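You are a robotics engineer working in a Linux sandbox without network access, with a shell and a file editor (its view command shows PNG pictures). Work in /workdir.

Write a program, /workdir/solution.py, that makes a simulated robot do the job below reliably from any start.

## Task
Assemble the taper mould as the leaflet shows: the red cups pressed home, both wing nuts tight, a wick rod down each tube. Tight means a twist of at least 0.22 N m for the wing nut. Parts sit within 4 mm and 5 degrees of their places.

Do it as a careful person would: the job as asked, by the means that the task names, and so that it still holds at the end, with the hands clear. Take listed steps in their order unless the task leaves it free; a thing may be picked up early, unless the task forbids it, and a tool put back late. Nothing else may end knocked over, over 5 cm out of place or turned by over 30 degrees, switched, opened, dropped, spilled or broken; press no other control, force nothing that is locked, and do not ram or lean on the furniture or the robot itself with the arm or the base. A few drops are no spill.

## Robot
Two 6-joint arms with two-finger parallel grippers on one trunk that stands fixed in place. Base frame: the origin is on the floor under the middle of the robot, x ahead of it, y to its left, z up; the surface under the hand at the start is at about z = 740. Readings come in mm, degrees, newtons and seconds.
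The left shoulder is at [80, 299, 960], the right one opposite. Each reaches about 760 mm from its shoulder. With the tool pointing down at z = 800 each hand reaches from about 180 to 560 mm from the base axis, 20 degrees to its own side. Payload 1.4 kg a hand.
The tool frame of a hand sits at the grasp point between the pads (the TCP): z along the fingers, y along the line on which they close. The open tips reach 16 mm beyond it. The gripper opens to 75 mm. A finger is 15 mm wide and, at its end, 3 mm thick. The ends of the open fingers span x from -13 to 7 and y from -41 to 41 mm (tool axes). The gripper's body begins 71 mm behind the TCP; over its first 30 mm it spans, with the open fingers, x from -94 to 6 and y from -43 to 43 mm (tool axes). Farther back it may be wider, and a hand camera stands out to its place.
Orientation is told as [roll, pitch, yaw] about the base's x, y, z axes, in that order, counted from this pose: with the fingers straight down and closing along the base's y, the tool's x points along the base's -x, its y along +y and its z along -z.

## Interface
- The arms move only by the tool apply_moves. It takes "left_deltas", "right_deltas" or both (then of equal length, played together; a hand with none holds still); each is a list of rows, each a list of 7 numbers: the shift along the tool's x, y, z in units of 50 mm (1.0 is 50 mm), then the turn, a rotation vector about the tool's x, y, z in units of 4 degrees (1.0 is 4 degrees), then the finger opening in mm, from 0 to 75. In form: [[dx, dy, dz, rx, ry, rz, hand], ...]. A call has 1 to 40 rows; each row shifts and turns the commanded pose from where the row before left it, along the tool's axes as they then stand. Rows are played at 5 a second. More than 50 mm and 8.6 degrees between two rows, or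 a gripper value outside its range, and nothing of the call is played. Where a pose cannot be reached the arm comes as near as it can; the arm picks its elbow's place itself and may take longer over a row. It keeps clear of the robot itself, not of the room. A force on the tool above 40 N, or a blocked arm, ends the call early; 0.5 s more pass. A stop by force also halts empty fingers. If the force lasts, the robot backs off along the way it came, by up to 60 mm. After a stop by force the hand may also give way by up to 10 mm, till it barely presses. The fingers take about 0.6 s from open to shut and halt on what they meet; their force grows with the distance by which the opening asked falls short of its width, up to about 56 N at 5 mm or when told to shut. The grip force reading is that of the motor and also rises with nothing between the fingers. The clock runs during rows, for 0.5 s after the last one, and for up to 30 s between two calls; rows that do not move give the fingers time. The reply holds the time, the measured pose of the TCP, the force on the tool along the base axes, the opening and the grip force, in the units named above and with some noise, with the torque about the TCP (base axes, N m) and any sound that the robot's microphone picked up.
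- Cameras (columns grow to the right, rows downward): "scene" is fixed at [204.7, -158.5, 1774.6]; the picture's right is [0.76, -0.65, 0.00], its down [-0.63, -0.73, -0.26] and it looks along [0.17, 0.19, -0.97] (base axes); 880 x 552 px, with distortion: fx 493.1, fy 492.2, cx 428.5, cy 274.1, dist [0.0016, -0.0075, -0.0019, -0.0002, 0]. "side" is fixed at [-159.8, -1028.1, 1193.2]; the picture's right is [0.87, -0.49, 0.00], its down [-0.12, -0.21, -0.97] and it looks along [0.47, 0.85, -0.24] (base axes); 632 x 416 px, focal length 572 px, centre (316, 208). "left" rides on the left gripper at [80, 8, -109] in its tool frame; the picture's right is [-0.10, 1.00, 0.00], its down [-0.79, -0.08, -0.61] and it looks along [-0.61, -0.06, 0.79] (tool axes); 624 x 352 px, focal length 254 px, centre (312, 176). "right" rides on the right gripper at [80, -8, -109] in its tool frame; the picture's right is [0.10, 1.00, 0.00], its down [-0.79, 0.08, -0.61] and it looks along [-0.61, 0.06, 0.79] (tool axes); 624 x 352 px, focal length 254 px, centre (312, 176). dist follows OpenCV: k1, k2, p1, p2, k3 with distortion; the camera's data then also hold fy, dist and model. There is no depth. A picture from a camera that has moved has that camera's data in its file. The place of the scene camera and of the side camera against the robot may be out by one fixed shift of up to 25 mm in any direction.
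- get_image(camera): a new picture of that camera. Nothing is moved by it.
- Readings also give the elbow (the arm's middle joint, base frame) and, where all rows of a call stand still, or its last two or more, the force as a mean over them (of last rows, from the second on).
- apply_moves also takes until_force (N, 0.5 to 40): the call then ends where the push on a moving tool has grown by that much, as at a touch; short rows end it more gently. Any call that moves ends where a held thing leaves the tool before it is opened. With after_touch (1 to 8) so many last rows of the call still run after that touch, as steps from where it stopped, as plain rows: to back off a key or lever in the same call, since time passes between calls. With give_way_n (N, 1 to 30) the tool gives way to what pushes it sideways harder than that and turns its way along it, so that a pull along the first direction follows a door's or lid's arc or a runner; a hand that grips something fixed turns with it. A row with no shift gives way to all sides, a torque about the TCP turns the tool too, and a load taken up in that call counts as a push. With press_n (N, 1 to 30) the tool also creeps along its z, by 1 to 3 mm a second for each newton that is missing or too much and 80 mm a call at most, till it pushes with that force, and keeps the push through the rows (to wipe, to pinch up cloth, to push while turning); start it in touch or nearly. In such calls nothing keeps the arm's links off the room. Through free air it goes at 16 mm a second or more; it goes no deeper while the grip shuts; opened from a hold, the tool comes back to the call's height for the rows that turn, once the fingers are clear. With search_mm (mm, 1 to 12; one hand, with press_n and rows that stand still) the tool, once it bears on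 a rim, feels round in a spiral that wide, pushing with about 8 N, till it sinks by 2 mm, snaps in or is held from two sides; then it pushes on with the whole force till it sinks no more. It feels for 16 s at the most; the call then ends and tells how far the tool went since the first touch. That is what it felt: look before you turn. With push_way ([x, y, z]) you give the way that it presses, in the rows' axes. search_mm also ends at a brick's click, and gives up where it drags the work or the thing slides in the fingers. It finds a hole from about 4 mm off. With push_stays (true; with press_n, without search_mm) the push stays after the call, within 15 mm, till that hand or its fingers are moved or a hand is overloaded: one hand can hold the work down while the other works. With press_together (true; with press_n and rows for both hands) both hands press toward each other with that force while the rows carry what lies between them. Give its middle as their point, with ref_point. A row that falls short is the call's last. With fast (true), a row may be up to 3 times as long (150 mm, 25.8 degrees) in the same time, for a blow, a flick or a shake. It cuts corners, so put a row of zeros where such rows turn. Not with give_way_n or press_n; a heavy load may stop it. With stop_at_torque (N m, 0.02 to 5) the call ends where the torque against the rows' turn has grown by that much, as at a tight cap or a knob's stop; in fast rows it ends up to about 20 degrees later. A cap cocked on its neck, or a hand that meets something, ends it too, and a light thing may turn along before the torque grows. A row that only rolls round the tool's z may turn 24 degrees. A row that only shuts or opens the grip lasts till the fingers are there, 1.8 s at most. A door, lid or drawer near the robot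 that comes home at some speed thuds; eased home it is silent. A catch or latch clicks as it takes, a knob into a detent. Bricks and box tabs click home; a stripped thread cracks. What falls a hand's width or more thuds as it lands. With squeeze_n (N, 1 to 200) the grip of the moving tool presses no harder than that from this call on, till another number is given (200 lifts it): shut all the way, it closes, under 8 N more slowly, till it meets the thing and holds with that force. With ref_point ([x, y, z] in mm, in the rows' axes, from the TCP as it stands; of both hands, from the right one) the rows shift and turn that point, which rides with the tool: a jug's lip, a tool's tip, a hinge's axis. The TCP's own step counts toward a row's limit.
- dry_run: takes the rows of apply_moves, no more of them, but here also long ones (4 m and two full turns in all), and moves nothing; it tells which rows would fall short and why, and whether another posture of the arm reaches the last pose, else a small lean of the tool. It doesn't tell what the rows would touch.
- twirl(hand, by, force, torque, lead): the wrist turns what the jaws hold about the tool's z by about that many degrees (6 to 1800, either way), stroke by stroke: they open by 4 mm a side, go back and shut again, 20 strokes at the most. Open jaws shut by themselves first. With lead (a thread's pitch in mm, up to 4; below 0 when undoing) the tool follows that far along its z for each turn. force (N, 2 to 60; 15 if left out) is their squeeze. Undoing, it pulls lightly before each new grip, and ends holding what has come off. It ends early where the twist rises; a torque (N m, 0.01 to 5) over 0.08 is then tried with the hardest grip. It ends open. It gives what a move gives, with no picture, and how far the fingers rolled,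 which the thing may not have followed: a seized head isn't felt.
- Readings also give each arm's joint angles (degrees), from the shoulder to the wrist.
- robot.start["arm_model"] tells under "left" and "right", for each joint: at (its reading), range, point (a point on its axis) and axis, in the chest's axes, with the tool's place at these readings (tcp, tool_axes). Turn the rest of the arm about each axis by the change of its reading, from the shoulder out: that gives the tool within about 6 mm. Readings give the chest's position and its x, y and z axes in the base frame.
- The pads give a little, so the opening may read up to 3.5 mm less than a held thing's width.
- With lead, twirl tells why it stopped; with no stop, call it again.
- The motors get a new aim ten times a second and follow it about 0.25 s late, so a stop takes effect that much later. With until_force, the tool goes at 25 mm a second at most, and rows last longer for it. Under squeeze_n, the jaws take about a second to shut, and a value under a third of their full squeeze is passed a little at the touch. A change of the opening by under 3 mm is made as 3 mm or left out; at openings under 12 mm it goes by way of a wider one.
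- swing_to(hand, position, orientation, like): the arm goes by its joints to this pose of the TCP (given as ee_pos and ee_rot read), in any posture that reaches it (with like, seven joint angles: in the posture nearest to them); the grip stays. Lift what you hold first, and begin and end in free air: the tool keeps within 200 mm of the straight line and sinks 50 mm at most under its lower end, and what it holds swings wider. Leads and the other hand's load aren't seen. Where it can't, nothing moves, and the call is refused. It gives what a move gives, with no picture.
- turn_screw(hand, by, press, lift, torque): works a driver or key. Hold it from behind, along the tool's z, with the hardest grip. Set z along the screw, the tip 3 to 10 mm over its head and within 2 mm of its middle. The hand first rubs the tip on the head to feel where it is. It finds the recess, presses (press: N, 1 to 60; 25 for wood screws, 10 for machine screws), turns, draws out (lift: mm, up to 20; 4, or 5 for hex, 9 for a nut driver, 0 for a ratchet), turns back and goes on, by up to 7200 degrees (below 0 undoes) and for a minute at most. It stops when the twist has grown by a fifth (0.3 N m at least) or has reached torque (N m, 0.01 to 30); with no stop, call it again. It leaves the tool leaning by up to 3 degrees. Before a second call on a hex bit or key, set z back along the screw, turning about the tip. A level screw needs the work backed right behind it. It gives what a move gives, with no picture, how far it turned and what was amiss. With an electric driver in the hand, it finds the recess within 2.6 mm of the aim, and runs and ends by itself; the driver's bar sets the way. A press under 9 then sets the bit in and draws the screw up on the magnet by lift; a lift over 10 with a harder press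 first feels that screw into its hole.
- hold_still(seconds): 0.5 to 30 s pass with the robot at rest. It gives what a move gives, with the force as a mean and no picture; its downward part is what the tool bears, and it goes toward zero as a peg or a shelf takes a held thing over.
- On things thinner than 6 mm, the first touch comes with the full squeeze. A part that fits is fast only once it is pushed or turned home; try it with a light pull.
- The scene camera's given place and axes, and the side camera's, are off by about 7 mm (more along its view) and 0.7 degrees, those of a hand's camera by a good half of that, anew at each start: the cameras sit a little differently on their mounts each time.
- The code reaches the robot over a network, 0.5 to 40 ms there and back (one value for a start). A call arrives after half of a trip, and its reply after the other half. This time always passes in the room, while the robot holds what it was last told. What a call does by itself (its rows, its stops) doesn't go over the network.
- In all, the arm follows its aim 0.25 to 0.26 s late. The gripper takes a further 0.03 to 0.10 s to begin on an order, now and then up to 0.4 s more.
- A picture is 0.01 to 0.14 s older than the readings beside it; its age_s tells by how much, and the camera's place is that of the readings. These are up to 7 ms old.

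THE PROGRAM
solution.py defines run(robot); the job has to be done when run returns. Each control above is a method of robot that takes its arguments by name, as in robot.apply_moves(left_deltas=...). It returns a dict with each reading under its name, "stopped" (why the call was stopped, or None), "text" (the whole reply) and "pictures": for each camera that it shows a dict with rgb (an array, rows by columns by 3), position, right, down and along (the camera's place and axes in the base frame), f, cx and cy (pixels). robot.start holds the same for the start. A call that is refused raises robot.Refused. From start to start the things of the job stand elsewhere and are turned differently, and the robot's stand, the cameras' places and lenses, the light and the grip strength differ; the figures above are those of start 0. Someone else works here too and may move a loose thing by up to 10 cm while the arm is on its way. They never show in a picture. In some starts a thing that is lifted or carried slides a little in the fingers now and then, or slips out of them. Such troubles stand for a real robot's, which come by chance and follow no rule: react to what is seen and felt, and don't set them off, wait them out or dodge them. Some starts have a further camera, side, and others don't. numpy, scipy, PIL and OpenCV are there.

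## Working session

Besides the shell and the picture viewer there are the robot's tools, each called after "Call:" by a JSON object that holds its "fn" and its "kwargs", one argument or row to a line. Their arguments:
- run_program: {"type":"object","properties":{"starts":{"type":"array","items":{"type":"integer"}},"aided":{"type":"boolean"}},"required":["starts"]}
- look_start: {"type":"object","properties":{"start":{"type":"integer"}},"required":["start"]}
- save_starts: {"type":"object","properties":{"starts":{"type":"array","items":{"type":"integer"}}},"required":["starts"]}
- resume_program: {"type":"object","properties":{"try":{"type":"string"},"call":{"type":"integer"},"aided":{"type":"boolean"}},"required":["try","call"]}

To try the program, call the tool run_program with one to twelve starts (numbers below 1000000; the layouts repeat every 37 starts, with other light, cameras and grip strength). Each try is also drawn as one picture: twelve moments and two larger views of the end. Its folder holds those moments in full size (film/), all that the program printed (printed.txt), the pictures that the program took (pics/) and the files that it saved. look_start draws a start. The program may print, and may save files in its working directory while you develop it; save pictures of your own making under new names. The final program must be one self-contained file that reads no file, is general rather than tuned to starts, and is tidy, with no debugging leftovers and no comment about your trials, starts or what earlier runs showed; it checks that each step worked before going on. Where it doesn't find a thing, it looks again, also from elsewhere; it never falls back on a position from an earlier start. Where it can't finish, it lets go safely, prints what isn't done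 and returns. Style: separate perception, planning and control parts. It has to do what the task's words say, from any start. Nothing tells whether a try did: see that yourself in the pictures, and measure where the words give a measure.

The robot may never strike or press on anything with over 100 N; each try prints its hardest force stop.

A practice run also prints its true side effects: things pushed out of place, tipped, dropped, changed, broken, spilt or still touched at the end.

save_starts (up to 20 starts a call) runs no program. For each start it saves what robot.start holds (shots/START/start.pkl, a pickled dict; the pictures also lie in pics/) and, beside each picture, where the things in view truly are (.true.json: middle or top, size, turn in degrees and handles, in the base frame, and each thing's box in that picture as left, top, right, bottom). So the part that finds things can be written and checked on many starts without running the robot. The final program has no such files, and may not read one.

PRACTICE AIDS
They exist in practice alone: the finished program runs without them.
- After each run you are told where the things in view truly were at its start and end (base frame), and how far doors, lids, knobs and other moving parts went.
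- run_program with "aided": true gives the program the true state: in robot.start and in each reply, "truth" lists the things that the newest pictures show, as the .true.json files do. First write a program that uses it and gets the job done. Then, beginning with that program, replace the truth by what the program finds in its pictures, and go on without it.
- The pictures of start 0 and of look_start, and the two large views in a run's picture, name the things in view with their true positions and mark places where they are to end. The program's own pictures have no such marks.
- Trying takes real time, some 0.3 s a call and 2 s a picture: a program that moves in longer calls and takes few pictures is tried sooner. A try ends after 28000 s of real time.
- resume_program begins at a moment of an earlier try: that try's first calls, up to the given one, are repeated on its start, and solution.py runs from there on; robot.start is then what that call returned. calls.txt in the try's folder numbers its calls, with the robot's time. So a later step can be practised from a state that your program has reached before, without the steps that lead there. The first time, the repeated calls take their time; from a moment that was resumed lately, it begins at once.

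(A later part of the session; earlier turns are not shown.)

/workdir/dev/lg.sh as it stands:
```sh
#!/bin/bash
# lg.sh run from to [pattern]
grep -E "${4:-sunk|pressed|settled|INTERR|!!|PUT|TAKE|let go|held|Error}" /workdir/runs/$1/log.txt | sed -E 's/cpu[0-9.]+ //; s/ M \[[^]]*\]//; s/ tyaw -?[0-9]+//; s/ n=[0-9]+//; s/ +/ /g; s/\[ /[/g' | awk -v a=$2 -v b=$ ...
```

```bash
cd /workdir/dev; cat harness.py | head -170; df -h /workdir /tmp | cat
```

```text
"""dev harness: logging, checkpoints, truth comparison"""
import gzip,sys,pickle,time,os,traceback,functools
sys.path.insert(0,'/workdir/dev')
import importlib.util,shutil
if not os.path.exists('mould.py') and os.getcwd()!='/workdir': shutil.copy('/workdir/dev/mould.py','mould_used.py')
import mould
from mould import *
cv2.setNumThreads(1)
np.set_printoptions(precision=1,suppress=True,linewidth=220)
NAME={'cup':CUP,'tube':TUBE,'nut':NUT,'rod':ROD,'plate':PLATE}
KN={k.name:k for k in KINDS}
Kind.__reduce__=lambda self:(kind_named,(self.name,))
def kind_named(n): return KN[n]
class St: cap=3000; calls=0; t=0; truth=[]; base=None; log=None; rec=[]; nv=0; job=None
def log(*a):
    if St.log is None: St.log=open('log.txt','w')
    print(f'{St.calls:4d} {St.t:4.0f}',*a,file=St.log,flush=True)
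class Spy:
    def __init__(s,r): s.r=r; s.start=r.start; s.Refused=r.Refused; s.note(r.start)
    def note(s,rep):
        St.t=rep.get('t',St.t) or St.t
        T=rep.get('truth')
        if T is not None and St.base is not None:
            T=T['things'] if isinstance(T,dict) else T
            St.truth=[(next((k for n,k in NAME.items() if n in t['name']),None),np.array(t['centre'])-St.base,t['yaw'],t['tilt']) for t in T]
    def __getattr__(s,n):
        if n=='r': raise AttributeError
        f=getattr(s.r,n)
        def g(**k):
            rep=f(**k); St.calls+=1; s.note(rep)
            snd=[l for l in rep['text'].split('\n') if l.startswith('heard')]
            snd+=[l[:150] for l in rep['text'].split('\n') if 'reach' in l or 'short' in l]
            if St.t>St.cap: raise RuntimeError('time cap')
            if snd or rep.get('stopped'): log('   !!',rep.get('stopped') or '',*snd)
            return rep
        return g
    def __reduce__(s): return (int,(0,))
def centre(kind,frame): V=kind.vertices; return carry(frame,(V.min(0)+V.max(0))/2)
def vs_truth(kind,frame):
    c=centre(kind,frame); L=[t for t in St.truth if t[0] is kind]
    s=f'{kind.name.split()[-1]} {c} tilt {angle_between(axis_of(frame),EZ)/DEG:.0f}'
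    if L:
        t=min(L,key=lambda t:norm(t[1]-c))
        if norm(t[1]-c)<40: s+=f' err {c-t[1]} ttilt {t[3]} tyaw {t[2]:.0f}'
    return s
def state(a):
    return f'tcp {pos(a.tool)} sl {slant(a.tool)/DEG:.0f} F {a.force} M {(a.moment*100).round().astype(int)} w {a.width} g {a.grip_force:.0f}'
def safe(f,*a,**k):
    try: f(*a,**k)
    except Exception as e: log('LOGERR',repr(e))
def wrap(cls,name,after=None,before=None):
    if not hasattr(cls,name): return
    f=getattr(cls,name)
    @functools.wraps(f)
    def g(self,*a,**k):
        if before: safe(before,self,*a,**k)
        t0=time.process_time(); r=f(self,*a,**k); St.cpu=time.process_time()-t0
        if after: safe(after,self,r,*a,**k)
        return r
    setattr(cls,name,g)
def held(h): return ' held '+vs_truth(h.part.kind,h.arm.tool@invert(h.grip)) if h.part else ''
def after_observe(h,v,*a,**k):
    if v is None: log('  LOOK FAILED'); return
    f=getattr(v,'fit',None); s=f'  look{St.nv} {h.arm.side[0]} '+(f'{f.found}/{f.sought} s{f.surprise:.0f} m{pos(v.camera@invert(h.arm.model.seat()))-pos(h.arm.tool)}' if f else '')+f' cpu{St.cpu:.1f}'
    if h.part and hasattr(v,'held'): s+=f' hf {v.held.found}/{v.held.sought} s{v.held.surprise:.0f} d{difference(v.held.frame,invert(h.grip))/[1,1,1,DEG,DEG,DEG]}'+held(h)
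    log(s+' n='+''.join(str(len(h.workspace.loose(k))) for k in(CUP,TUBE,PLATE,NUT,ROD)))
    os.makedirs('views',exist_ok=True)
    w=copy.copy(v); w.likenesses={}; w.rgb=cv2.imencode('.png',v.rgb)[1]; w.free=cv2.imencode('.png',v.free)[1]
    w.side,w.width,w.seat,w.tool,w.truth=h.arm.side,h.arm.width,h.arm.model.seat(),h.arm.tool,St.truth
    w.hold=(h.part.kind,h.grip) if h.part else None; w.parts=[(p.kind,p.frame,p.place) for p in h.workspace.parts]
    pickle.dump(w,open(f'views/{St.nv:03d}.pkl','wb')); St.nv+=1
def load_view(path):
    w=pickle.load(open(path,'rb')); w.rgb=cv2.imdecode(w.rgb,1); w.free=cv2.imdecode(w.free,0); return w
def after_play(a,r,*x,**k): St.rec.append((St.calls,St.t,a.side,a.command,a.joints,a.bias.copy(),a.force,a.moment,a.width,a.tool))
def checkpoint(job,*a,**k):
    if not St.ck: return
    os.makedirs('ck',exist_ok=True)
    for h in job.hands.values(): h.arm.reply={k:v for k,v in h.arm.reply.items() if k!='pictures'}
    with gzip.open(f'ck/{St.calls}.pkl','wb',compresslevel=1) as f: f.write(pickle.dumps((job,St.calls,St.base)))
    log('checkpoint',St.calls)
St.ck=True
View.__getstate__=lambda v:{**v.__dict__,'likenesses':{}}
def load_ck(path):
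    b=open(path,'rb').read(); job,c,base=pickle.loads(gzip.decompress(b) if b[:2]==b'\x1f\x8b' else b); W=job.workspace
    if not hasattr(job.planner,'used_rests'):
        job.planner.used_rests=[]
        for h in job.hands.values(): h.place=None; h.failures=0; h.arm.sounds=''
        for p in W.parts: p.fast=p.__dict__.get('tight',False) or (p.kind is CUP and p.place is not None)
    if not hasattr(W,'lost'): W.lost={}; W.held=next((h.part for h in job.hands.values() if h.part),None); job.unsurveyed=[]
    if not hasattr(W,'sought'): W.sought=None
    for p in W.parts:
        if 'checked' not in p.__dict__ and p.place is not None: p.checked=True; p.fast=p.fast or p.kind is ROD
    return job,c,base
def go(job,begin=False,kinds=ORDER):
    try:
        if begin: job.begin()
        mould.ORDER=tuple(kinds); job.work(); done=not any(job.left(k) for k in kinds); job.end(); log('DONE' if done else 'NOT DONE'); print('done',done)
    except Exception as e:
        log(traceback.format_exc()); print(repr(e))
    inventory(job); finish()
def resume(robot,path):
    job,St.calls,St.base=load_ck(path); job.robot=Spy(robot)
    for h in job.hands.values(): h.arm.robot=job.robot
    return job
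def finish(): pickle.dump(St.rec,open('rec.pkl','wb')); log('cpu',round(time.process_time()))
def install():
    wrap(Hand,'observe',after_observe); wrap(Arm,'play',after_play)
    wrap(Arm,'settle',lambda a,r,g,p=(0,0,0),**k:log('  settled',carry(a.tool,p)-carry(g,p),state(a)))
    wrap(Arm,'sink',lambda a,r,g,p=(0,0,0),*x,**k:log('  sunk',carry(a.tool,p)-carry(g,p),state(a)))
    wrap(Hand,'grasp',lambda h,r,p:log(' took',state(h.arm)),lambda h,p:log('TAKE',p.side,vs_truth(p.part.kind,p.part.frame),f'cost {p.cost:.1f} slant {slant(p.tool)/DEG:.0f} open {p.opening:.0f}'))
    wrap(Planner,'revised',lambda P,r,p:log('  revised',vs_truth(p.part.kind,p.part.frame)))
    wrap(Planner,'plan_taking',lambda P,r,*a,**k:log(f'planned cpu{St.cpu:.1f} {r.cost:.1f}'))
    wrap(Planner,'plan_putting',lambda P,r,s,p,g,*a:log(f' PUT {r.place}{"" if r.for_good else "w"} cost {r.cost:.1f} cpu{St.cpu:.1f}',*( (pos(r.goal),f'slant {slant(r.goal@g)/DEG:.0f}') if r.goal is not None else ())))
    wrap(Planner,'plan_riddance',lambda P,r,s,p,g:log(f' RIDDANCE cost {r.cost:.1f}',pos(r.goal),f'slant {slant(r.goal@g)/DEG:.0f}'))
    wrap(Hand,'holds_back',lambda h,r,g:log('  holds back',r,state(h.arm)))
    wrap(Hand,'press_home',lambda h,r,*a,**k:log('  pressed',state(h.arm)))
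    wrap(Hand,'stir',lambda h,r,g,rad:log('  stirred',rad,f'{h.height_over(g):.1f}',state(h.arm)))
    wrap(Job,'inspect',lambda j,r,p,*a,**k:log(' inspected',p))
    wrap(Workspace,'_shown_in_place',lambda W,r,p,v:log(f'  confirm {p.kind.name} yaw {yaw_of(p.frame)/DEG:.0f} ev '+' '.join('%.2f'%x for x in r),vs_truth(p.kind,p.frame)) if p in W.parts or min(r)>.4 else None)
    wrap(Arm,'push',lambda a,r,f,*x,**k:log('  pushed',f,state(a)))
    def conf(W,r,p,v):
        if hasattr(p,'check'):
            (sh,q),f=p.check; log(f'  confirm {p.kind.name} yaw {yaw_of(f.frame)/DEG:.0f} ev {sh:.2f} {q:.2f} fit {f.found}/{f.sought} d{difference(f.frame,p.frame)/[1,1,1,DEG,DEG,DEG]}',vs_truth(p.kind,p.frame))
    wrap(Workspace,'lose',None,lambda W,p:log('  LOSE',vs_truth(p.kind,p.frame)))
    wrap(Job,'search',lambda j,r,k:log(' searched',k.name,'missing',j.workspace.missing(k)),lambda j,k:log('SEARCH',k.name))
    wrap(Planner,'plan_turning',lambda P,r,n:log(f'TURN {r.side} lean {r.lean/DEG:.0f} cost {r.cost:.1f}'))
    wrap(NutTurner,'stroke',lambda t,r,s:log('  stroke',r,f'roll {t.roll/DEG:.0f} yaw {yaw_of(t.nut.frame)/DEG:.0f}',vs_truth(NUT,t.nut.frame),f'tcpz {pos(t.arm.tool)[2]:.1f}'))
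    wrap(NutTurner,'wrench',lambda t,r:log('  wrenched',r,state(t.arm)),lambda t:log('  wrench',state(t.arm)))
    wrap(Job,'step',lambda j,r,k:checkpoint(j)); wrap(Job,'recover',lambda j,r,k:checkpoint(j))
    mould.print=lambda *a:log('INTERR' if 'again' in str(a[0]) else 'SAYS',*a)
    wrap(Hand,'let_go',lambda h,r,*a,**k:log('  let go',vs_truth(r.kind,r.frame),state(h.arm)))
def spy(robot):
    T=robot.start.get('truth')
    if T is not None:
        T=T['things'] if isinstance(T,dict) else T
        c=[t for t in T if t['name']=='guide plate'][0]['centre']; St.base=np.array([c[0]-127,c[1],0.])
    return Spy(robot)
def inventory(job):
    for p in job.workspace.parts: log('   *',p.place,vs_truth(p.kind,p.frame))
Filesystem      Size  Used Avail Use% Mounted on
/dev/vda        252G   18G   64G  22% /
/dev/vda        252G   18G   64G  22% /
```

```bash
cd /workdir/dev; W=190 ./lg.sh 030_start123 233 420 'INTERR|!!|PUT|TAKE|let go|confirm|LOSE|SEARCH|took|RIDD|sunk|stirred|pushed|look' | head -120; tail -20 ../runs/030_start123/printed.txt
```

```text
 233 451 look52 r 125/187 s4 m[-0.6 -0.3 0. ]
 233 451 confirm cup yaw -60 ev 1.00 0.89 0.56 cup [0. 78. 782.] tilt 0 err [0. 0. 0.] ttilt 0
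 233 451 TAKE right tube [-144.8 230.2 793.7] tilt 0 err [0.2 0.2 -0.3] ttilt 0 cost 0.5 slant 7 open 40
 236 459 look53 r 97/121 s18 m[-1.5 -0.9 -0.1]
 238 460 look54 r 84/113 s20 m[-0.7 -0.7 -0.5]
 242 470 sunk [-0.9 -2.1 -3.6] tcp [-146.7 225.3 817.3] sl 7 F [-0.5 0.4 0.1] w 39.2 g 0
 243 472 took tcp [-145.9 228.4 820.8] sl 8 F [1.3 2.9 2.6] w 23.0 g 25
 244 472 look55 r 72/84 s3 m[0.1 -0.4 0.2] hf 50/64 s3 d[0.1 -0. 1.9 0.2 0.5 -0. ] held tube [-145. 230.6 794.3] tilt 0 err [-0. 1.6 0.3] ttilt 1
 245 473 PUT 2 cost 0.0 [0. 26. 826.] slant 8
 247 477 look56 r 143/233 s18 m[-0. 0.4 0.9] hf 47/64 s4 d[0.4 0.1 2.3 0. 0.8 -0. ] held tube [1.3 28.9 880.1] tilt 0 err [3.3 0.9 0.1] ttilt 1
 253 488 look57 r 181/218 s13 m[-0.4 -0.6 -0.8] hf 35/64 s1 d[-0.1 0.1 0.7 -0.1 -1.4 0. ] held tube [-1.8 26.3 842.8] tilt 0 err [2.2 2.3 1.8] ttilt 0
 258 497 look58 r 165/220 s1 m[4.3 1.1 -6.4] hf 37/60 s2 d[0. 0. 0. 0. 0. 0.] held tube [1.4 26.2 840.2] tilt 1 err [3.4 2.2 1.2] ttilt 0
 259 501 sunk [2.7 1.7 7.6] tcp [0.5 26.8 870. ] sl 7 F [1.2 0.8 4.5] w 22.7 g 24
 260 509 stirred 2.0 11.9 tcp [-2.6 23.1 869.3] sl 6 F [-1.1 -1.5 1.5] w 22.7 g 24
 261 512 sunk [-0.1 -2.3 7.4] tcp [-1.9 23.4 869.8] sl 6 F [1.1 -0.6 1.3] w 22.7 g 24
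 262 520 stirred 3.0 12.0 tcp [-3.4 22.2 869.4] sl 6 F [-0.4 -0.3 2.4] w 22.7 g 24
 263 523 sunk [0.5 -1.6 7.1] tcp [-1.2 23.7 869.5] sl 6 F [1.1 1. 4. ] w 22.7 g 24
 264 525 pushed 7.5 tcp [-1.9 23.5 869.4] sl 6 F [-1.3 -0.5 1. ] w 22.7 g 24
 265 534 stirred 4.5 12.1 tcp [-2.7 23.3 869.6] sl 6 F [-0.6 1. 0.8] w 22.7 g 23
 266 536 sunk [-1.2 -3.6 6.7] tcp [-2.7 22.3 869.1] sl 6 F [-3.5 -0.9 0. ] w 22.7 g 24
 267 539 pushed 11.25 tcp [-2.6 22.9 869.5] sl 6 F [-1.4 -1.2 4. ] w 22.7 g 24
 268 547 stirred 6.0 11.2 tcp [-2.7 22.8 868.7] sl 6 F [-2.8 -1.7 -0.1] w 22.7 g 23
 269 550 sunk [-0.2 -2.8 6.7] tcp [-1.8 22.5 869.2] sl 6 F [-0.6 -0.7 1.5] w 22.7 g 24
 270 553 pushed 15.0 tcp [-2.4 22.2 868.7] sl 6 F [-3.8 -2.1 -1. ] w 22.7 g 23
 270 553 INTERR Trying again: the tube doesn't go in.
 272 556 PUT 2 cost 0.0 [0. 26. 826.] slant 6
 274 558 look59 r 197/255 s1 m[-8.8 -4.8 -5.1] hf 35/59 s1 d[-0.3 0.1 0.7 0.2 0.6 -0. ] held tube [9. 29.1 874.8] tilt 1 err [11. 6.1 3.8] ttilt 1
 280 569 look60 r 163/224 s1 m[2.7 0.4 -5.9] hf 34/60 s1 d[-0.5 -0.2 0.7 0.5 0.2 -0.1] held tube [-0.7 25.9 842.1] tilt 1 err [5.3 1.9 0.1] ttilt 1
 285 578 look61 r 165/229 s1 m[3. 1.4 -5.8] hf 35/60 s1 d[-0.6 -0.2 0.5 0.5 -0. -0.1] held tube [0.2 24.4 842.1] tilt 0 err [4.2 1.4 0.1] ttilt 1
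 286 582 sunk [0.1 1.1 6.9] tcp [-1.7 25.7 869.3] sl 7 F [0.1 1.1 2.3] w 22.7 g 24
 287 591 stirred 2.0 11.8 tcp [-2.4 23.2 869.2] sl 6 F [-0.6 0.2 0.3] w 22.7 g 24
 288 594 sunk [-1.9 -1.1 6.7] tcp [-3.4 24.2 869.1] sl 6 F [-0.2 0.1 1.1] w 22.7 g 24
 289 602 stirred 3.0 13.1 tcp [-2.6 24.2 870.6] sl 6 F [0.9 -0.3 1.1] w 22.7 g 24
 290 605 sunk [0.9 -1.5 6.8] tcp [-0.9 23.7 869.2] sl 7 F [0.5 0.4 2.5] w 22.7 g 23
 291 607 pushed 7.5 tcp [-2.3 23.8 868.7] sl 6 F [-2.7 -1.2 -0.9] w 22.7 g 24
 292 616 stirred 4.5 11.8 tcp [-1.7 23.6 869.3] sl 6 F [1.6 1.4 2.9] w 22.7 g 24
 293 618 sunk [2.6 -1.2 6.5] tcp [0.5 23.7 868.9] sl 7 F [-1.5 -0.1 1.2] w 22.7 g 23
 294 621 pushed 11.25 tcp [-0.3 25.3 869.1] sl 7 F [0.5 1.4 3.1] w 22.7 g 24
 295 629 stirred 6.0 12.1 tcp [-4.9 23. 869.5] sl 6 F [-1. -1.3 -0.4] w 22.7 g 23
 296 632 sunk [1.6 -0.5 6.3] tcp [-0.6 24.4 868.7] sl 7 F [0.7 -0.5 -0.1] w 22.7 g 24
 297 634 pushed 15.0 tcp [0.1 25.1 871.1] sl 7 F [-0.9 -0.2 0.5] w 22.7 g 23
 297 634 INTERR Trying again: the tube doesn't go in.
 299 638 PUT Nonew cost 8.1 [-120. 135. 794.] slant 6
 303 644 look62 r 113/142 s5 m[0.2 0.1 0.2] hf 34/62 s1 d[-0.8 -0. -0.5 0.4 -0.8 -0. ] held tube [-119. 134.6 819.5] tilt 1 err [1. 1.6 -2.5] ttilt 2
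 305 649 sunk [1.1 1. 4.5] tcp [-120. 134.8 827.4] sl 7 F [0.2 0.5 0.9] w 22.7 g 23
 306 650 let go tube [-118.7 136.2 796. ] tilt 0 err [1.3 1.2 2. ] ttilt 0 tcp [-120. 135.1 827.3] sl 7 F [1.1 -0.5 0. ] w 34.7 g 0
 307 651 TAKE right tube [-118.7 136.2 794. ] tilt 0 err [1.3 1.2 0. ] ttilt 0 cost 0.1 slant 0 open 40
 309 654 look63 r 148/177 s11 m[-0.4 -0.3 -0.5]
 311 656 look64 r 93/116 s2 m[-0.4 -0.1 -0.3]
 315 666 sunk [-2.2 -0.6 2.6] tcp [-124. 133.1 823.5] sl 0 F [-1.1 0.2 -0.6] w 39.8 g 0
 316 667 took tcp [-123.1 133.1 823.8] sl 0 F [-0.8 -1.1 0.2] w 22.7 g 25
 317 667 look65 r 96/116 s7 m[0.7 0.3 0.1] hf 34/64 s1 d[-0.6 0. -0.2 0.3 -2. 0. ] held tube [-119.9 136.4 794. ] tilt 0 err [0.1 1.4 -0. ] ttilt 0
 318 669 PUT 0 cost 0.0 [0. -78. 826.] slant 0
 320 673 look66 r 201/272 s49 m[-2.1 0. -1.8] hf 22/64 s2 d[0.6 -0.2 0.9 -0.3 -1.5 -0. ] held tube [-0. -77. 879.2] tilt 0 err [6. 0. 5.2] ttilt 0
 326 683 look67 r 214/242 s9 m[-0.6 0.4 -0.6] hf 19/64 s1 d[0.7 -0.2 0.4 -0.3 -1.6 -0. ] held tube [0.4 -78.5 847. ] tilt 1 err [2.4 0.5 4. ] ttilt 1
 331 692 look68 r 201/237 s6 m[0.3 0. 0.1] hf 14/64 s1 d[0.5 -0.1 0.4 -0.2 -2. -0. ] held tube [-1.1 -77.9 841.3] tilt 1 err [1.9 0.1 3.3] ttilt 1
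 332 696 sunk [-0.1 -0.4 -1.7] tcp [-4.3 -79. 859.3] sl 0 F [-1.9 -0.8 0.5] w 22.7 g 24
 333 699 sunk [0.8 1. 5.9] tcp [-4.2 -78.1 858.8] sl 1 F [-3. -0.1 -0.1] w 22.7 g 24
 334 699 look69 r 201/234 s10 m[0.6 -0.2 0.4] hf 45/63 s1 d[-0. 0. 0. 0. 0. 0.] held tube [1.3 -76.6 822.9] tilt 1 err [1.3 1.4 -3.1] ttilt 1
 335 700 let go tube [1.3 -76.6 822.9] tilt 1 err [1.3 1.4 -3.1] ttilt 0 tcp [-2.5 -78.8 857.4] sl 1 F [-1. -0.5 -0.2] w 34.7 g 0
 337 702 look70 r 225/250 s7 m[-0.3 0.6 -0.5]
 337 702 confirm tube yaw 15 ev 0.86 1.13 0.91 tube [0. -78. 826.] tilt 0 err [0. 0. 0.] ttilt 0
 338 707 TAKE left tube [-59.6 329.1 793.6] tilt 0 err [0.4 0.1 -0.4] ttilt 0 cost 1.3 slant 30 open 40
 340 711 look71 l 129/180 s1 m[-0.1 -0.1 0.1]
 342 713 look72 l 118/166 s2 m[-0. -0.2 0.3]
 346 722 sunk [2.4 0.4 1.7] tcp [-61.2 330.8 820.4] sl 31 F [1.1 -0.7 -0.2] w 40.6 g 0
 347 724 took tcp [-61.2 330.8 820.4] sl 31 F [-0.1 0.1 -0.4] w 22.7 g 24
 348 724 look73 l 89/130 s6 m[-0.1 -0.7 -0. ] hf 52/61 s9 d[-2. -0.2 2.1 -0.5 -0.3 0.3] held tube [-59.5 329.5 793.6] tilt 1 err [0.5 0.5 -0.4] ttilt 1
 349 726 PUT 3 cost 0.8 [0. 78. 826.] slant 31
 351 732 look74 l 172/234 s2 m[0.2 -0.3 -0.3] hf 36/113 s0 d[-0. 0.1 0. -0.5 0.2 0.3] held tube [0.5 82.4 876.8] tilt 1 err [0.5 0.4 -0.2] ttilt 1
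 357 742 look75 l 158/216 s13 m[-1. -0.4 0.5] hf 55/64 s1 d[-0.4 0. 0.7 -0.3 0.8 0.2] held tube [0.5 79.1 843.8] tilt 1 err [1.5 2.1 -1.2] ttilt 1
 358 746 sunk [1.8 -2.1 5.9] tcp [0.7 78.9 863.6] sl 31 F [-0.7 0.5 0.6] w 22.7 g 24
 359 754 stirred 2.0 2.2 tcp [-0.4 81.5 855. ] sl 30 F [2.6 -1.6 0.6] w 22.7 g 24
 360 757 sunk [0.7 1.6 -2.2] tcp [0.3 81.5 855.6] sl 30 F [-0.5 -0.6 -0.4] w 22.7 g 25
 361 759 sunk [0.7 0.4 1.9] tcp [-0. 80.7 851.7] sl 31 F [-0.6 0.8 0.6] w 22.7 g 25
 362 759 look76 l 174/208 s6 m[-0.3 -0.4 0.6] hf 45/114 s0 d[-0.5 0.1 0.2 0. -0.9 -0. ] held tube [1. 78.8 825.1] tilt 1 err [1. 0.8 -0.9] ttilt 1
 363 761 let go tube [1. 78.8 825.1] tilt 1 err [1. 1.8 -0.9] ttilt 0 tcp [0.2 81. 851.9] sl 31 F [-0.8 1. -0.6] w 33.6 g 0
 365 762 look77 l 164/232 s16 m[-1.3 -0.5 -0.1]
 365 762 confirm tube yaw -45 ev 0.00 0.00 0.74 tube [0. 78. 826.] tilt 0 err [0. 1. 0.] ttilt 0
 368 776 look78 r 184/200 s17 m[-0.8 -0.4 -0.1]
 368 776 confirm tube yaw -45 ev 1.00 -0.10 0.44 tube [0. 78. 826.] tilt 0 err [0. 1. 0.] ttilt 0
 368 776 TAKE right tube [36.8 202.5 794.2] tilt 0 err [-0.2 0.5 0.2] ttilt 0 cost 1.7 slant 30 open 40
 370 781 look79 r 111/125 s1 m[-8.1 -5.4 -3. ]
 372 783 look80 r 41/103 s2 m[-0. 0. 0.]
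 376 793 sunk [-0.4 -1.7 -2.4] tcp [33.6 197.8 816.7] sl 30 F [1.4 1.5 0.3] w 40.0 g 0
 377 794 took tcp [33.5 197.6 821.3] sl 30 F [-2.6 -2.3 -0.8] w 23.0 g 24
 378 794 look81 r 30/81 s4 m[-0. 0. 0.] hf 35/113 s1 d[-0.3 -0.3 0.5 -0. 0.2 -0. ] held tube [37.6 201.7 794. ] tilt 0 err [1.6 -1.3 -0. ] ttilt 1
 379 797 PUT 2 cost 0.7 [0. 26. 826.] slant 30
 381 802 look82 r 89/166 s16 m[-0.1 -0.2 0.8] hf 37/61 s1 d[-0.2 -0.4 0.3 -0.6 0.6 0.4] held tube [2.4 29.1 881.6] tilt 0 err [-4.6 -1.9 1.6] ttilt 1
 387 812 look83 r 104/140 s7 m[0.6 0.2 0. ] hf 42/112 s2 d[-1.1 -0.4 0.9 -0.2 -1.4 0.1] held tube [-0.8 25.8 844. ] tilt 0 err [-3.8 -2.2 1. ] ttilt 1
 388 816 sunk [2.9 2.1 8. ] tcp [-2.6 24.7 866.3] sl 31 F [0. 0.8 2.2] w 22.7 g 25
 389 824 stirred 2.0 13.2 tcp [-4.1 24.5 866.5] sl 30 F [1. 0. 2.7] w 22.7 g 25
 390 827 sunk [1.3 1.5 7.8] tcp [-4.1 24.2 866.1] sl 30 F [-1.5 -0.3 3.2] w 22.7 g 25
 391 835 stirred 3.0 13.1 tcp [-5.1 23.6 866.4] sl 30 F [-0.4 0.5 1.4] w 22.7 g 24
 392 838 sunk [2.6 0.4 7.7] tcp [-2.9 23.2 866. ] sl 30 F [-1.3 -1.3 3.1] w 22.7 g 24
 393 841 pushed 7.5 tcp [-2.8 23. 866.1] sl 30 F [-1.5 -1.2 4.6] w 22.7 g 24
 394 849 stirred 4.5 13.3 tcp [-4.2 22. 866.6] sl 30 F [-0.2 0.6 2.6] w 22.7 g 24
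 395 852 sunk [4.8 -0. 7.9] tcp [-1. 22.3 866.1] sl 31 F [-1.9 -0.1 3.6] w 22.7 g 24
 396 855 pushed 11.25 tcp [-1.2 22.9 866.3] sl 31 F [-1.7 0.1 3.8] w 22.7 g 24
 397 863 stirred 6.0 13.2 tcp [-2.6 21.6 866.5] sl 30 F [0.7 -0.6 1.8] w 22.7 g 24
 398 866 sunk [3.7 0.4 8. ] tcp [-1.8 22.7 866.3] sl 31 F [-0.1 -1.4 2.5] w 22.7 g 24
 399 868 pushed 15.0 tcp [-2.5 22.7 866.3] sl 31 F [0.2 -0.3 5.7] w 22.7 g 24
 399 868 INTERR Trying again: the tube doesn't go in.
 401 872 PUT 2 cost 0.7 [0. 26. 826.] slant 30
 403 874 look84 r 121/161 s3 m[0.4 0.3 -0.1] hf 32/112 s1 d[-0.9 -0.4 0.7 -0.3 0.3 0.1] held tube [1.1 25.5 875. ] tilt 0 err [-3.9 -2.5 2. ] ttilt 1
 407 880 look85 r 109/141 s3 m[0.3 0.1 -0.1] hf 30/112 s2 d[-1. -0.2 0.7 -0.5 -0.9 0.2] held tube [0.1 26.3 844. ] tilt 0 err [-2.9 -2.7 1. ] ttilt 1
 408 884 sunk [2.5 2. 7.9] tcp [-3.1 24.7 866.1] sl 31 F [-1. 0.1 3.9] w 22.7 g 25
 409 892 stirred 2.0 12.8 tcp [-4.5 26.9 866.1] sl 30 F [0.9 -0.2 2.2] w 22.7 g 24
 410 895 sunk [2.7 1.1 7.8] tcp [-2.9 23.8 866.1] sl 31 F [-0.4 0.3 2.7] w 22.7 g 24
 411 903 stirred 3.0 13.0 tcp [-5.2 24.3 866.3] sl 30 F [-0.9 0.7 1.6] w 22.7 g 24
 412 906 sunk [1.3 -0.4 8. ] tcp [-4. 22.5 866.3] sl 30 F [-0.9 -0.1 3.3] w 22.7 g 24
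 413 908 pushed 7.5 tcp [-3.8 22.3 866.3] sl 30 F [-0.2 0.2 2.9] w 22.7 g 24
 414 917 stirred 4.5 12.8 tcp [-4.7 21.5 866.2] sl 30 F [-1.8 -0.8 1.8] w 22.7 g 24
 415 919 sunk [-0.2 0.9 7.4] tcp [-5.2 23.8 865.7] sl 30 F [-1.1 -1.8 2.4] w 22.7 g 24
 416 922 pushed 11.25 tcp [-4.8 22.9 866.2] sl 30 F [-2.2 -1.7 3.4] w 22.7 g 24
 417 930 stirred 6.0 2.0 tcp [-8.2 22.2 855.5] sl 28 F [1.1 0. -0.5] w 22.7 g 24
 418 932 sunk [-3. -1.8 -3.9] tcp [-6.9 21.8 854.5] sl 29 F [0. 0. 0.6] w 22.7 g 24
 419 935 sunk [-2.4 -2.5 4. ] tcp [-6.7 20.8 854.3] sl 29 F [-2.9 -0.7 3.1] w 22.7 g 24
 420 935 look86 r 101/135 s3 m[0.3 0.4 0.1] hf 37/112 s1 d[-0.4 -0.1 0.7 -0.5 0.6 0.3] held tube [-1.9 23.7 827. ] tilt 1 err [-2.9 -2.3 1. ] ttilt 1
done False
```

View /workdir/runs/030_start123/film.png

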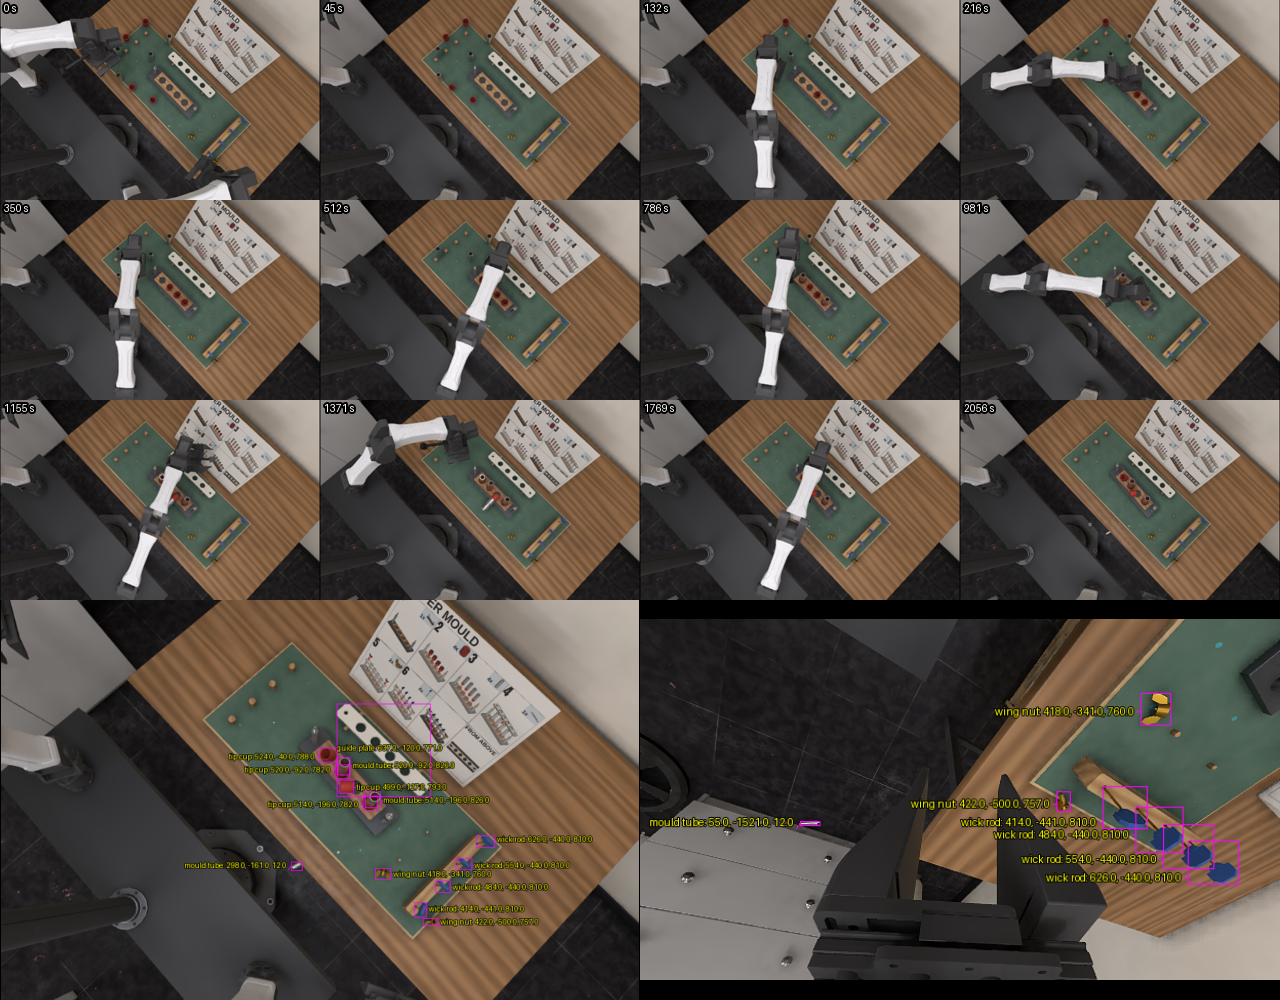

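```bash
cd /workdir/dev; cat src/e_board.py src/d_edges.py; cat t47.py
```

```text
# ======================================================================================================
# Perception: the board and the fingers
# ======================================================================================================

FIXED_SCREENS = bounds([BASE, BLOCK, RACK] + POSTS, -1)


def box_edges(view, box, contrast, spacing, near_level):
    """The four sides of a box: the top edges of the far ones, the near ones at a given level or not at all."""
    low, high = box.min(0), box.max(0)
    ring = np.array([(low[0], low[1]), (high[0], low[1]), high[:2], (low[0], high[1]), low[:2]])
    edges = []
    for a, b in zip(ring[:-1], ring[1:]):
        near = np.cross(np.r_[b - a, 0], EZ)[:2] @ (pos(view.camera)[:2] - a) > 0
        level = near_level if near else high[2]
        if level:
            edges.append(path_edges(np.array([(*a, level), (*b, level)]), contrast, spacing, trim=6))
    return edges


def board_edges(view):
    edges = (box_edges(view, MAT, GREEN, 8, MAT[:, 2].max()) + box_edges(view, BASE, OFF_GREEN, 6, None)
             + box_edges(view, BLOCK, LIT_WOOD, 6, BLOCK_TOP) + box_edges(view, RACK, WOOD, 7, MAT_TOP)
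             + [circle_edges((0, y, BLOCK_TOP - 2.2), 16.5, HOLE_IN_WOOD) for y in SOCKETS]
             + [circle_edges((x, y, top), radius, LIT_WOOD, int(radius) + 3) for x, y, radius, top in PEGS])
    edges = np.concatenate(edges)
    return edges[~view.behind(edges[:, 0], FIXED_SCREENS)]


def colour_marks():
    """Places on and round the board, each with 1 where it is green and -1 where it is wood."""
    x, y = grid(np.arange(-190, 200, 20.0), np.arange(-410, 420, 20.0))
    on_mat = (x > -145) & (x < 165) & (abs(y) < 375)
    bare = ~((abs(x) < 50) & (abs(y) < 160)) & ~((x > 90) & (abs(y) < 160) & on_mat) & ~(abs(y + 320) < 30)
    marks = [np.c_[x, y, np.where(on_mat, MAT_TOP, TABLE_TOP), np.where(on_mat, 1, -1)][bare]]
    for box in (BLOCK, RACK):
        low, high = box.min(0), box.max(0)
        x, y = grid(np.arange(low[0] + 6, high[0], 14), np.arange(low[1] + 6, high[1], 14))
        marks.append(np.stack(np.broadcast_arrays(x, y, high[2], -2), 1))
    marks = np.concatenate(marks)
    return marks[:, :3], marks[:, 3]


def greenness(view, blur):
    return np.clip(3 * view.cue(GREEN, blur), -1, 1)


def likely_cameras(view, cameras, count):
    """Those of many camera poses from which the picture's colours suit the board best."""
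    points, signs = colour_marks()
    green, scores = greenness(view, 2.0), []
    for batch in np.array_split(cameras, len(cameras) // 200 + 1):
        seen = carry(view.camera @ invert(batch), points)
        scores.append((view.sample(green, view.project(seen)) * view.shows(seen)) @ signs)
    return cameras[np.argsort(-np.concatenate(scores))[:count]]


def locate_camera(view, doubt, random):
    """Fits a view's camera to the board. Where it may be far off, several rough guesses are tried."""
    start = view.camera
    blur = view.focal[0] * np.sqrt(np.trace(doubt[:3, :3]) / 200 ** 2 + np.trace(doubt[3:, 3:]))
    if blur < 5:
        fits = [fit_camera([view], board_edges, start, doubt, (8, 4, 3) if blur > 1.5 else (4, 3))]
    else:
        samples = nudged(start, random.multivariate_normal(np.zeros(6), doubt, 2000))
        fits = [fit_camera([view], board_edges, start, doubt, (24, 16, 10, 6, 3, 3), guess)
                for guess in [start, *likely_cameras(view, samples, 4)]]
    view.camera = start
    return max(fits, key=lambda fit: fit.found - fit.surprise)


def find_board(picture):
    """The board's frame in the robot's, from a picture; None if it doesn't show."""
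    view, step = View(picture), 6.0
    xs, ys = np.arange(0, 1100, step), np.arange(-900, 900, step)
    floor = np.stack(np.broadcast_arrays(xs[:, None], ys, MAT_TOP), -1)
    green = (view.sample(greenness(view, 1.0), view.project(floor)) * view.shows(floor)).astype(np.float32)
    points, signs = colour_marks()
    best = (-np.inf, None)
    for yaw in np.arange(-45, 45.1, 1.5) * DEG:
        cells = np.round(points @ about(EZ, yaw).T / step).astype(int)[:, :2] + 80
        pattern = np.zeros((161, 161), np.float32)
        np.add.at(pattern, tuple(cells.T), signs)
        scores = cv2.filter2D(green, -1, pattern, borderType=cv2.BORDER_CONSTANT)
        i, j = np.unravel_index(scores.argmax(), scores.shape)
        best = max(best, (scores[i, j], pose(about(EZ, yaw), (xs[i], ys[j], 0))), key=lambda entry: entry[0])
    view = View(picture, invert(best[1]))
    start = view.camera
    fit = fit_camera([view], board_edges, start, spread(20, 1.5), (10, 6, 3, 3))
    if fit.found < 80:
        return None
    board = best[1] @ start @ invert(fit.frame)
    return pose(about(EZ, yaw_of(board)), carry(board, MAT_TOP * EZ) * (1, 1, 0))


def finger_edges(view):
    outline = FINGER_OUTLINE + (0, WIDE_OPEN / 2, 0)
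    return np.concatenate([path_edges(line, DARK, 2, trim=0.8) for line in (outline, outline[::-1] * (1, -1, 1))])


def locate_seat(picture, seat):
    """The camera's pose on the hand, from a picture of the open fingers."""
    view = View(picture)
    guesses = [shifted(seat, shift) for shift in np.r_[np.zeros((1, 3)), 7 * np.eye(3), -7 * np.eye(3)]]
    fits = [fit_camera([view], finger_edges, seat, spread(4, 0.45), (12, 6, 3, 2), guess) for guess in guesses]
    return max(fits, key=lambda fit: fit.found - fit.surprise)
# ======================================================================================================
# Perception: pictures and edges
# ======================================================================================================
# An edge list is an array (n, 3, 3): for each sample its point, its direction (the inside lies to the left
# as seen from the camera), and the weights of log R, G, B whose sum rises from the inside to the outside.


def screened(points, eyes, screens):
    """Whether boxes, given by their bounds, stand between the points and the eyes."""
    way = eyes - points
    way = np.where(abs(way) < 1e-9, 1e-9, way)
    shares = (screens - points[..., None, None, :]) / way[:, None, None]
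    enter, leave = shares.min(2).max(2), shares.max(2).min(2)
    return ((leave > enter) & (enter * norm(way)[:, None] > 3) & (enter < 1)).any(1)


class View:
    """A picture with its camera, and a mask of the pixels that nothing of the robot hides."""

    def __init__(self, picture, frame=np.eye(4)):
        self.rgb = picture["rgb"]
        self.focal = np.array([picture["f"], picture.get("fy", picture["f"])])
        self.centre = np.array([picture["cx"], picture["cy"]]) - 0.5
        self.distortion = picture.get("dist")
        u, _, vt = np.linalg.svd(np.stack([picture["right"], picture["down"], picture["along"]], 1))
        self.camera = frame @ pose(u @ vt, picture["position"])
        self.size = np.array(self.rgb.shape[1::-1])
        self.free = np.ones(self.rgb.shape[:2], np.uint8)
        self.mat_colour, self.likenesses = None, {}

    def depth(self, points):
        return (points - pos(self.camera)) @ axis_of(self.camera)

    def scale(self, points):
        """Pixels for each mm at these points."""
        return self.focal[0] / np.maximum(self.depth(points), 1)

    def _lens_shift(self, flat):
        if self.distortion is None:
            return 0
        k1, k2, p1, p2, k3 = self.distortion
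        a, b = flat[..., 0], flat[..., 1]
        r2 = np.minimum(a * a + b * b, 2)
        slant = np.stack([2 * p1 * a * b + p2 * (r2 + 2 * a * a), p1 * (r2 + 2 * b * b) + 2 * p2 * a * b], -1)
        return flat * (r2 * (k1 + r2 * (k2 + r2 * k3)))[..., None] + slant

    def lens_shift_at(self, pixel):
        return self._lens_shift((pixel - self.centre) / self.focal) * self.focal

    def project(self, points):
        local = (points - pos(self.camera)) @ rot(self.camera)
        flat = local[..., :2] / np.maximum(local[..., 2:], 1)
        return (flat + self._lens_shift(flat)) * self.focal + self.centre

    def ray(self, pixels):
        flat = (pixels - self.centre) / self.focal
        flat = flat - self._lens_shift(flat)
        return np.concatenate([flat, np.ones_like(flat[..., :1])], -1) @ rot(self.camera).T

    def at_height(self, pixels, height):
        ray = self.ray(pixels)
        return pos(self.camera) + ray * (height - pos(self.camera)[2]) / np.minimum(ray[..., 2:], -1e-3)

    def sample(self, image, pixels):
        column, row = np.moveaxis(np.clip(pixels + 0.5, 0, self.size - 1).astype(int), -1, 0)
        return image[row, column]

    def shows_pixels(self, pixels):
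        return ((pixels > 2) & (pixels < self.size - 3)).all(-1) & (self.sample(self.free, pixels) > 0)

    def shows(self, points):
        return (self.depth(points) > 20) & self.shows_pixels(self.project(points))

    def behind(self, points, screens):
        return screened(points, pos(self.camera), screens)

    def paint(self, image, pieces, value, margin=0):
        """Fills the outlines of convex pieces into an image."""
        for piece in pieces:
            depths = self.depth(piece) - 8
            if depths.min() < 0 < depths.max():
                front, back = grid(np.flatnonzero(depths > 0), np.flatnonzero(depths <= 0))
                share = depths[front] / (depths[front] - depths[back])
                piece = np.r_[piece[depths > 0], piece[front] + share[:, None] * (piece[back] - piece[front])]
            if depths.max() > 0:
                outline = cv2.convexHull((np.clip(self.project(piece), -3e4, 3e4) * 8).astype(np.int32))
                cv2.fillConvexPoly(image, outline, value, shift=3)
                if margin:
                    cv2.polylines(image, [outline], True, value, 2 * margin, shift=3)
        return image

    def hide(self, pieces, margin=3):
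        self.paint(self.free, pieces, 0, margin)

    def cue(self, contrast, blur=0.0):
        """How much each pixel looks like the inside of an edge with this contrast."""
        image = np.log(self.rgb + np.float32(12)) @ -np.float32(contrast)
        return cv2.GaussianBlur(image, (0, 0), blur) if blur else image


def path_edges(points, contrast, spacing, trim=0.0):
    """Samples along a polyline, but for a stretch at each corner."""
    edges = [np.zeros((0, 3, 3))]
    for a, b in zip(points[:-1], points[1:]):
        length, way = norm(b - a) - 2 * trim, unit(b - a)
        count = max(1, int(length / spacing))
        places = a + (trim + (np.arange(count) + 0.5) / count * length)[:, None] * way
        edges.append(np.stack(np.broadcast_arrays(places, way, contrast), 1))
    return np.concatenate(edges)


def circle_edges(centre, radius, contrast, count=24):
    angles = np.arange(count) * 2 * np.pi / count
    return np.stack(np.broadcast_arrays(centre + radius * heading(angles), heading(angles + np.pi / 2), contrast), 1)


def moved_edges(frame, edges):
    return np.stack([carry(frame, edges[:, 0]), edges[:, 1] @ rot(frame).T, edges[:, 2]], 1)


def silhouette_edges(view, pieces, contrast, spacing=2.5):
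    """Samples along the outline that a set of convex pieces has in a view."""
    outlines, edges = [], []
    for piece in pieces:
        pixels = view.project(piece).astype(np.float32)
        order = cv2.convexHull(pixels, clockwise=True, returnPoints=False)[:, 0]
        ring, flat = piece[np.r_[order, order[0]]], pixels[np.r_[order, order[0]]]
        run = np.r_[0, np.cumsum(norm(np.diff(flat, axis=0)))]
        stations = np.linspace(0, run[-1], int(np.clip(run[-1] / spacing, 8, 120)), endpoint=False)
        side = np.minimum(np.searchsorted(run, stations, "right") - 1, len(order) - 1)
        share = ((stations - run[side]) / (run[side + 1] - run[side] + 1e-9))[:, None]
        way = ring[side + 1] - ring[side]
        edges.append(np.stack(np.broadcast_arrays(ring[side] + share * way, unit(way), contrast), 1))
        outlines.append(flat)
    for i, own in enumerate(edges):
        pixels = view.project(own[:, 0])
        for flat in outlines[:i] + outlines[i + 1:]:
            way = unit(np.diff(flat, axis=0))
            offset = pixels[:, None] - flat[:-1]
            outside = (offset[..., 1] * way[:, 0] - offset[..., 0] * way[:, 1]).max(1) > 0.7
            own, pixels = own[outside], pixels[outside]
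        edges[i] = own
    return np.concatenate(edges)


def search_edges(view, edges, reach):
    """Looks for each edge within some pixels; gives the pixels found, the normals, and the steps' heights."""
    pixels = view.project(edges[:, 0])
    along = unit(view.project(edges[:, 0] + 0.1 * edges[:, 1]) - pixels)
    normals = np.stack([-along[:, 1], along[:, 0]], 1)
    offsets = np.arange(-reach - 3, reach + 3.01, 0.5)
    lines = pixels[:, None] + offsets[:, None] * normals[:, None]
    strips = [cv2.remap(view.rgb, (lines + k * along[:, None]).astype(np.float32), None, cv2.INTER_LINEAR,
                        borderMode=cv2.BORDER_REPLICATE) for k in (-1, 0, 1)]
    profile = np.mean(strips, 0, dtype=np.float32)
    cue = np.einsum("nsc,nc->ns", np.log(profile + 12), edges[:, 2])
    steps = cue[:, 9:-3] - cue[:, 3:-9]
    best = np.argmax(np.minimum(steps, 1.2) * (1 - 0.5 * (offsets[6:-6] / reach) ** 2), 1)
    rows, near = np.arange(len(edges)), np.arange(-4, 5)
    light = profile[rows[:, None], best[:, None] + 6 + near] ** 2.2
    inside, outside = light[:, 0], light[:, -1]
    own_share = (outside * inside).sum(1) / ((inside * inside).sum(1) + 1e-6)
    by_colour = abs(edges[:, 2].sum(1)) < 1e-6
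    change = outside - inside * np.where(by_colour, own_share, 1)[:, None]
    slope = np.einsum("nkc,nc->nk", light[:, 2:] - light[:, :-2], change)
    slope = np.maximum(slope - 0.4 * slope.max(1, keepdims=True), 0) + 1e-9
    found = pixels + (offsets[best + 6] + 0.5 * (slope @ near[1:-1]) / slope.sum(1))[:, None] * normals
    return found, normals, steps[rows, best] * view.shows_pixels(found)


@dataclass
class Fit:
    """A pose found from edges: how well they fix it, and how many of those in sight were found there."""

    frame: np.ndarray
    information: np.ndarray
    found: int = 0
    sought: int = 0
    surprise: float = 0.0

    @property
    def share(self):
        return self.found / max(self.sought, 1)


def fit_pose(views, outline, start, doubt, reaches, guess=None):
    """Moves a frame till the edges that outline(view, frame) gives lie on those in the pictures.

    The frame is believed to be near start, with the covariance doubt.
    """
    fit, prior = Fit(start if guess is None else guess, np.zeros((6, 6))), np.linalg.inv(doubt)
    for reach in reaches:
        matches, fit.sought = [], 0
        for view in views:
            edges = outline(view, fit.frame)
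            edges = edges[view.shows(edges[:, 0])]
            fit.sought += len(edges)
            if len(edges):
                pixels, normals, steps = search_edges(view, edges, reach)
                seen = steps > 0.15
                matches.append((view, carry(invert(fit.frame), edges[seen, 0]), pixels[seen], normals[seen]))
        if not matches:
            fit.found = 0
            break
        tolerance = max(0.6, reach / 4)
        for _ in range(3):
            errors, slopes = map(np.concatenate, zip(*(edge_equations(fit.frame, *match) for match in matches)))
            weighted = slopes.T / (1 + (errors / tolerance) ** 2) ** 2 / tolerance ** 2
            fit.information, fit.found = weighted @ slopes, int((abs(errors) < 1).sum())
            pull = weighted @ errors + prior @ difference(start, fit.frame)
            fit.frame = nudged(fit.frame, np.linalg.solve(fit.information + prior, pull))
    step = difference(fit.frame, start)
    fit.surprise = step @ prior @ step
    return fit


def edge_equations(frame, view, local_points, pixels, normals):
    points = carry(frame, local_points)
    seen = (points - pos(view.camera)) @ rot(view.camera)
    depth, across = np.maximum(seen[:, 2:], 1), normals * view.focal
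    slopes = np.c_[across / depth, -(across * seen[:, :2]).sum(1, keepdims=True) / depth ** 2] @ rot(view.camera).T
    return ((pixels - view.project(points)) * normals).sum(1), np.c_[slopes, np.cross(points - pos(frame), slopes)]


def fit_camera(views, outline, start, doubt, reaches, guess=None):
    """Finds the camera's pose from the edges of fixed things, which outline(view) gives."""
    for view in views:
        view.camera = start
    guess = None if guess is None else start @ invert(guess) @ start
    edges = {view: outline(view) for view in views}
    fit = fit_pose(views, lambda view, frame: moved_edges(frame @ invert(start), edges[view]), start, doubt, reaches,
                   guess)
    fit.frame = start @ invert(fit.frame) @ start
    return fit


def spread(shift, angle, frame=np.eye(4)):
    """A pose's covariance from its deviations in mm and degrees along a frame's axes."""
    axes = np.kron(np.eye(2), rot(frame))
    return axes @ np.diag(np.r_[np.ones(3) * shift, np.ones(3) * angle * DEG] ** 2) @ axes.T
"""replay camera locating: t47.py RUN side ck n"""
import sys,json,glob
from harness import *
run,side,ck,N=sys.argv[1],sys.argv[2],sys.argv[3],int(sys.argv[4])
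R=f'/workdir/runs/{run}'
job,c,base=load_ck(f'{R}/ck/{ck}.pkl')
arm=job.hands[side].arm; arm.model=ArmModel(arm.model.nominal_shoulder,arm.model.nominal_seat)
rec=[r for r in pickle.load(open(f'{R}/rec.pkl','rb')) if r[2]==side]
calls=[l.split() for l in open(f'{R}/calls.txt') if l[0].isdigit()]
gets=[int(l[0]) for l in calls if l[3]=='get_image']
pics=sorted([f for f in glob.glob(f'{R}/pics/*.png') if not f.split('/')[-1].startswith('000')],key=lambda f:int(f.split('/')[-1].split('_')[0]))
print(len(gets),len(pics))
def load(f):
    p=json.load(open(f[:-3]+'json')); p['rgb']=cv2.imread(f)[...,::-1].copy(); return p
class Fake:
    def get_image(s,camera): return {'pictures':{camera:s.pic}}
arm.robot=Fake()
n=0; ims=[]
for g,f in zip(gets,pics):
    if g<=c or side not in f.split('/')[-1]: continue
    r=[r for r in rec if r[0]<=g][-1]
    arm.command,arm.joints,arm.width=r[3],r[4],r[8]
    arm.robot.pic=load(f)
    view=arm.picture(); start=view.camera
    doubt=arm.model.camera_doubt(arm.joints,arm.lags)
    ok=arm.locate(view); fit=view.fit
    print(g,f.split('/')[-1],ok,fit.found,fit.sought,round(fit.surprise),'d',difference(fit.frame,start)/[1,1,1,DEG,DEG,DEG],'q',(arm.joints/DEG).round().astype(int),'lag',arm.lags/DEG)
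    if ok: print('     z',(arm.model.values-ArmModel.EXPECTED)/ArmModel.SPREAD)
    view.camera=fit.frame; im=view.rgb[...,::-1].copy()
    for p in view.project(board_edges(view)[:,0]): cv2.circle(im,tuple(np.clip(p,-99,999).astype(int).tolist()),1,(0,255,255),-1)
    ims.append(im)
    n+=1
    if n>=N: break
while len(ims)%3: ims.append(ims[0]*0)
cv2.imwrite('/workdir/tmp/a.png',np.vstack([np.hstack(ims[i:i+3]) for i in range(0,len(ims),3)]))
print(arm.model.seat_sightings and [difference(s,arm.model.nominal_seat)/[1,1,1,DEG,DEG,DEG] for s,_ in arm.model.seat_sightings])
```

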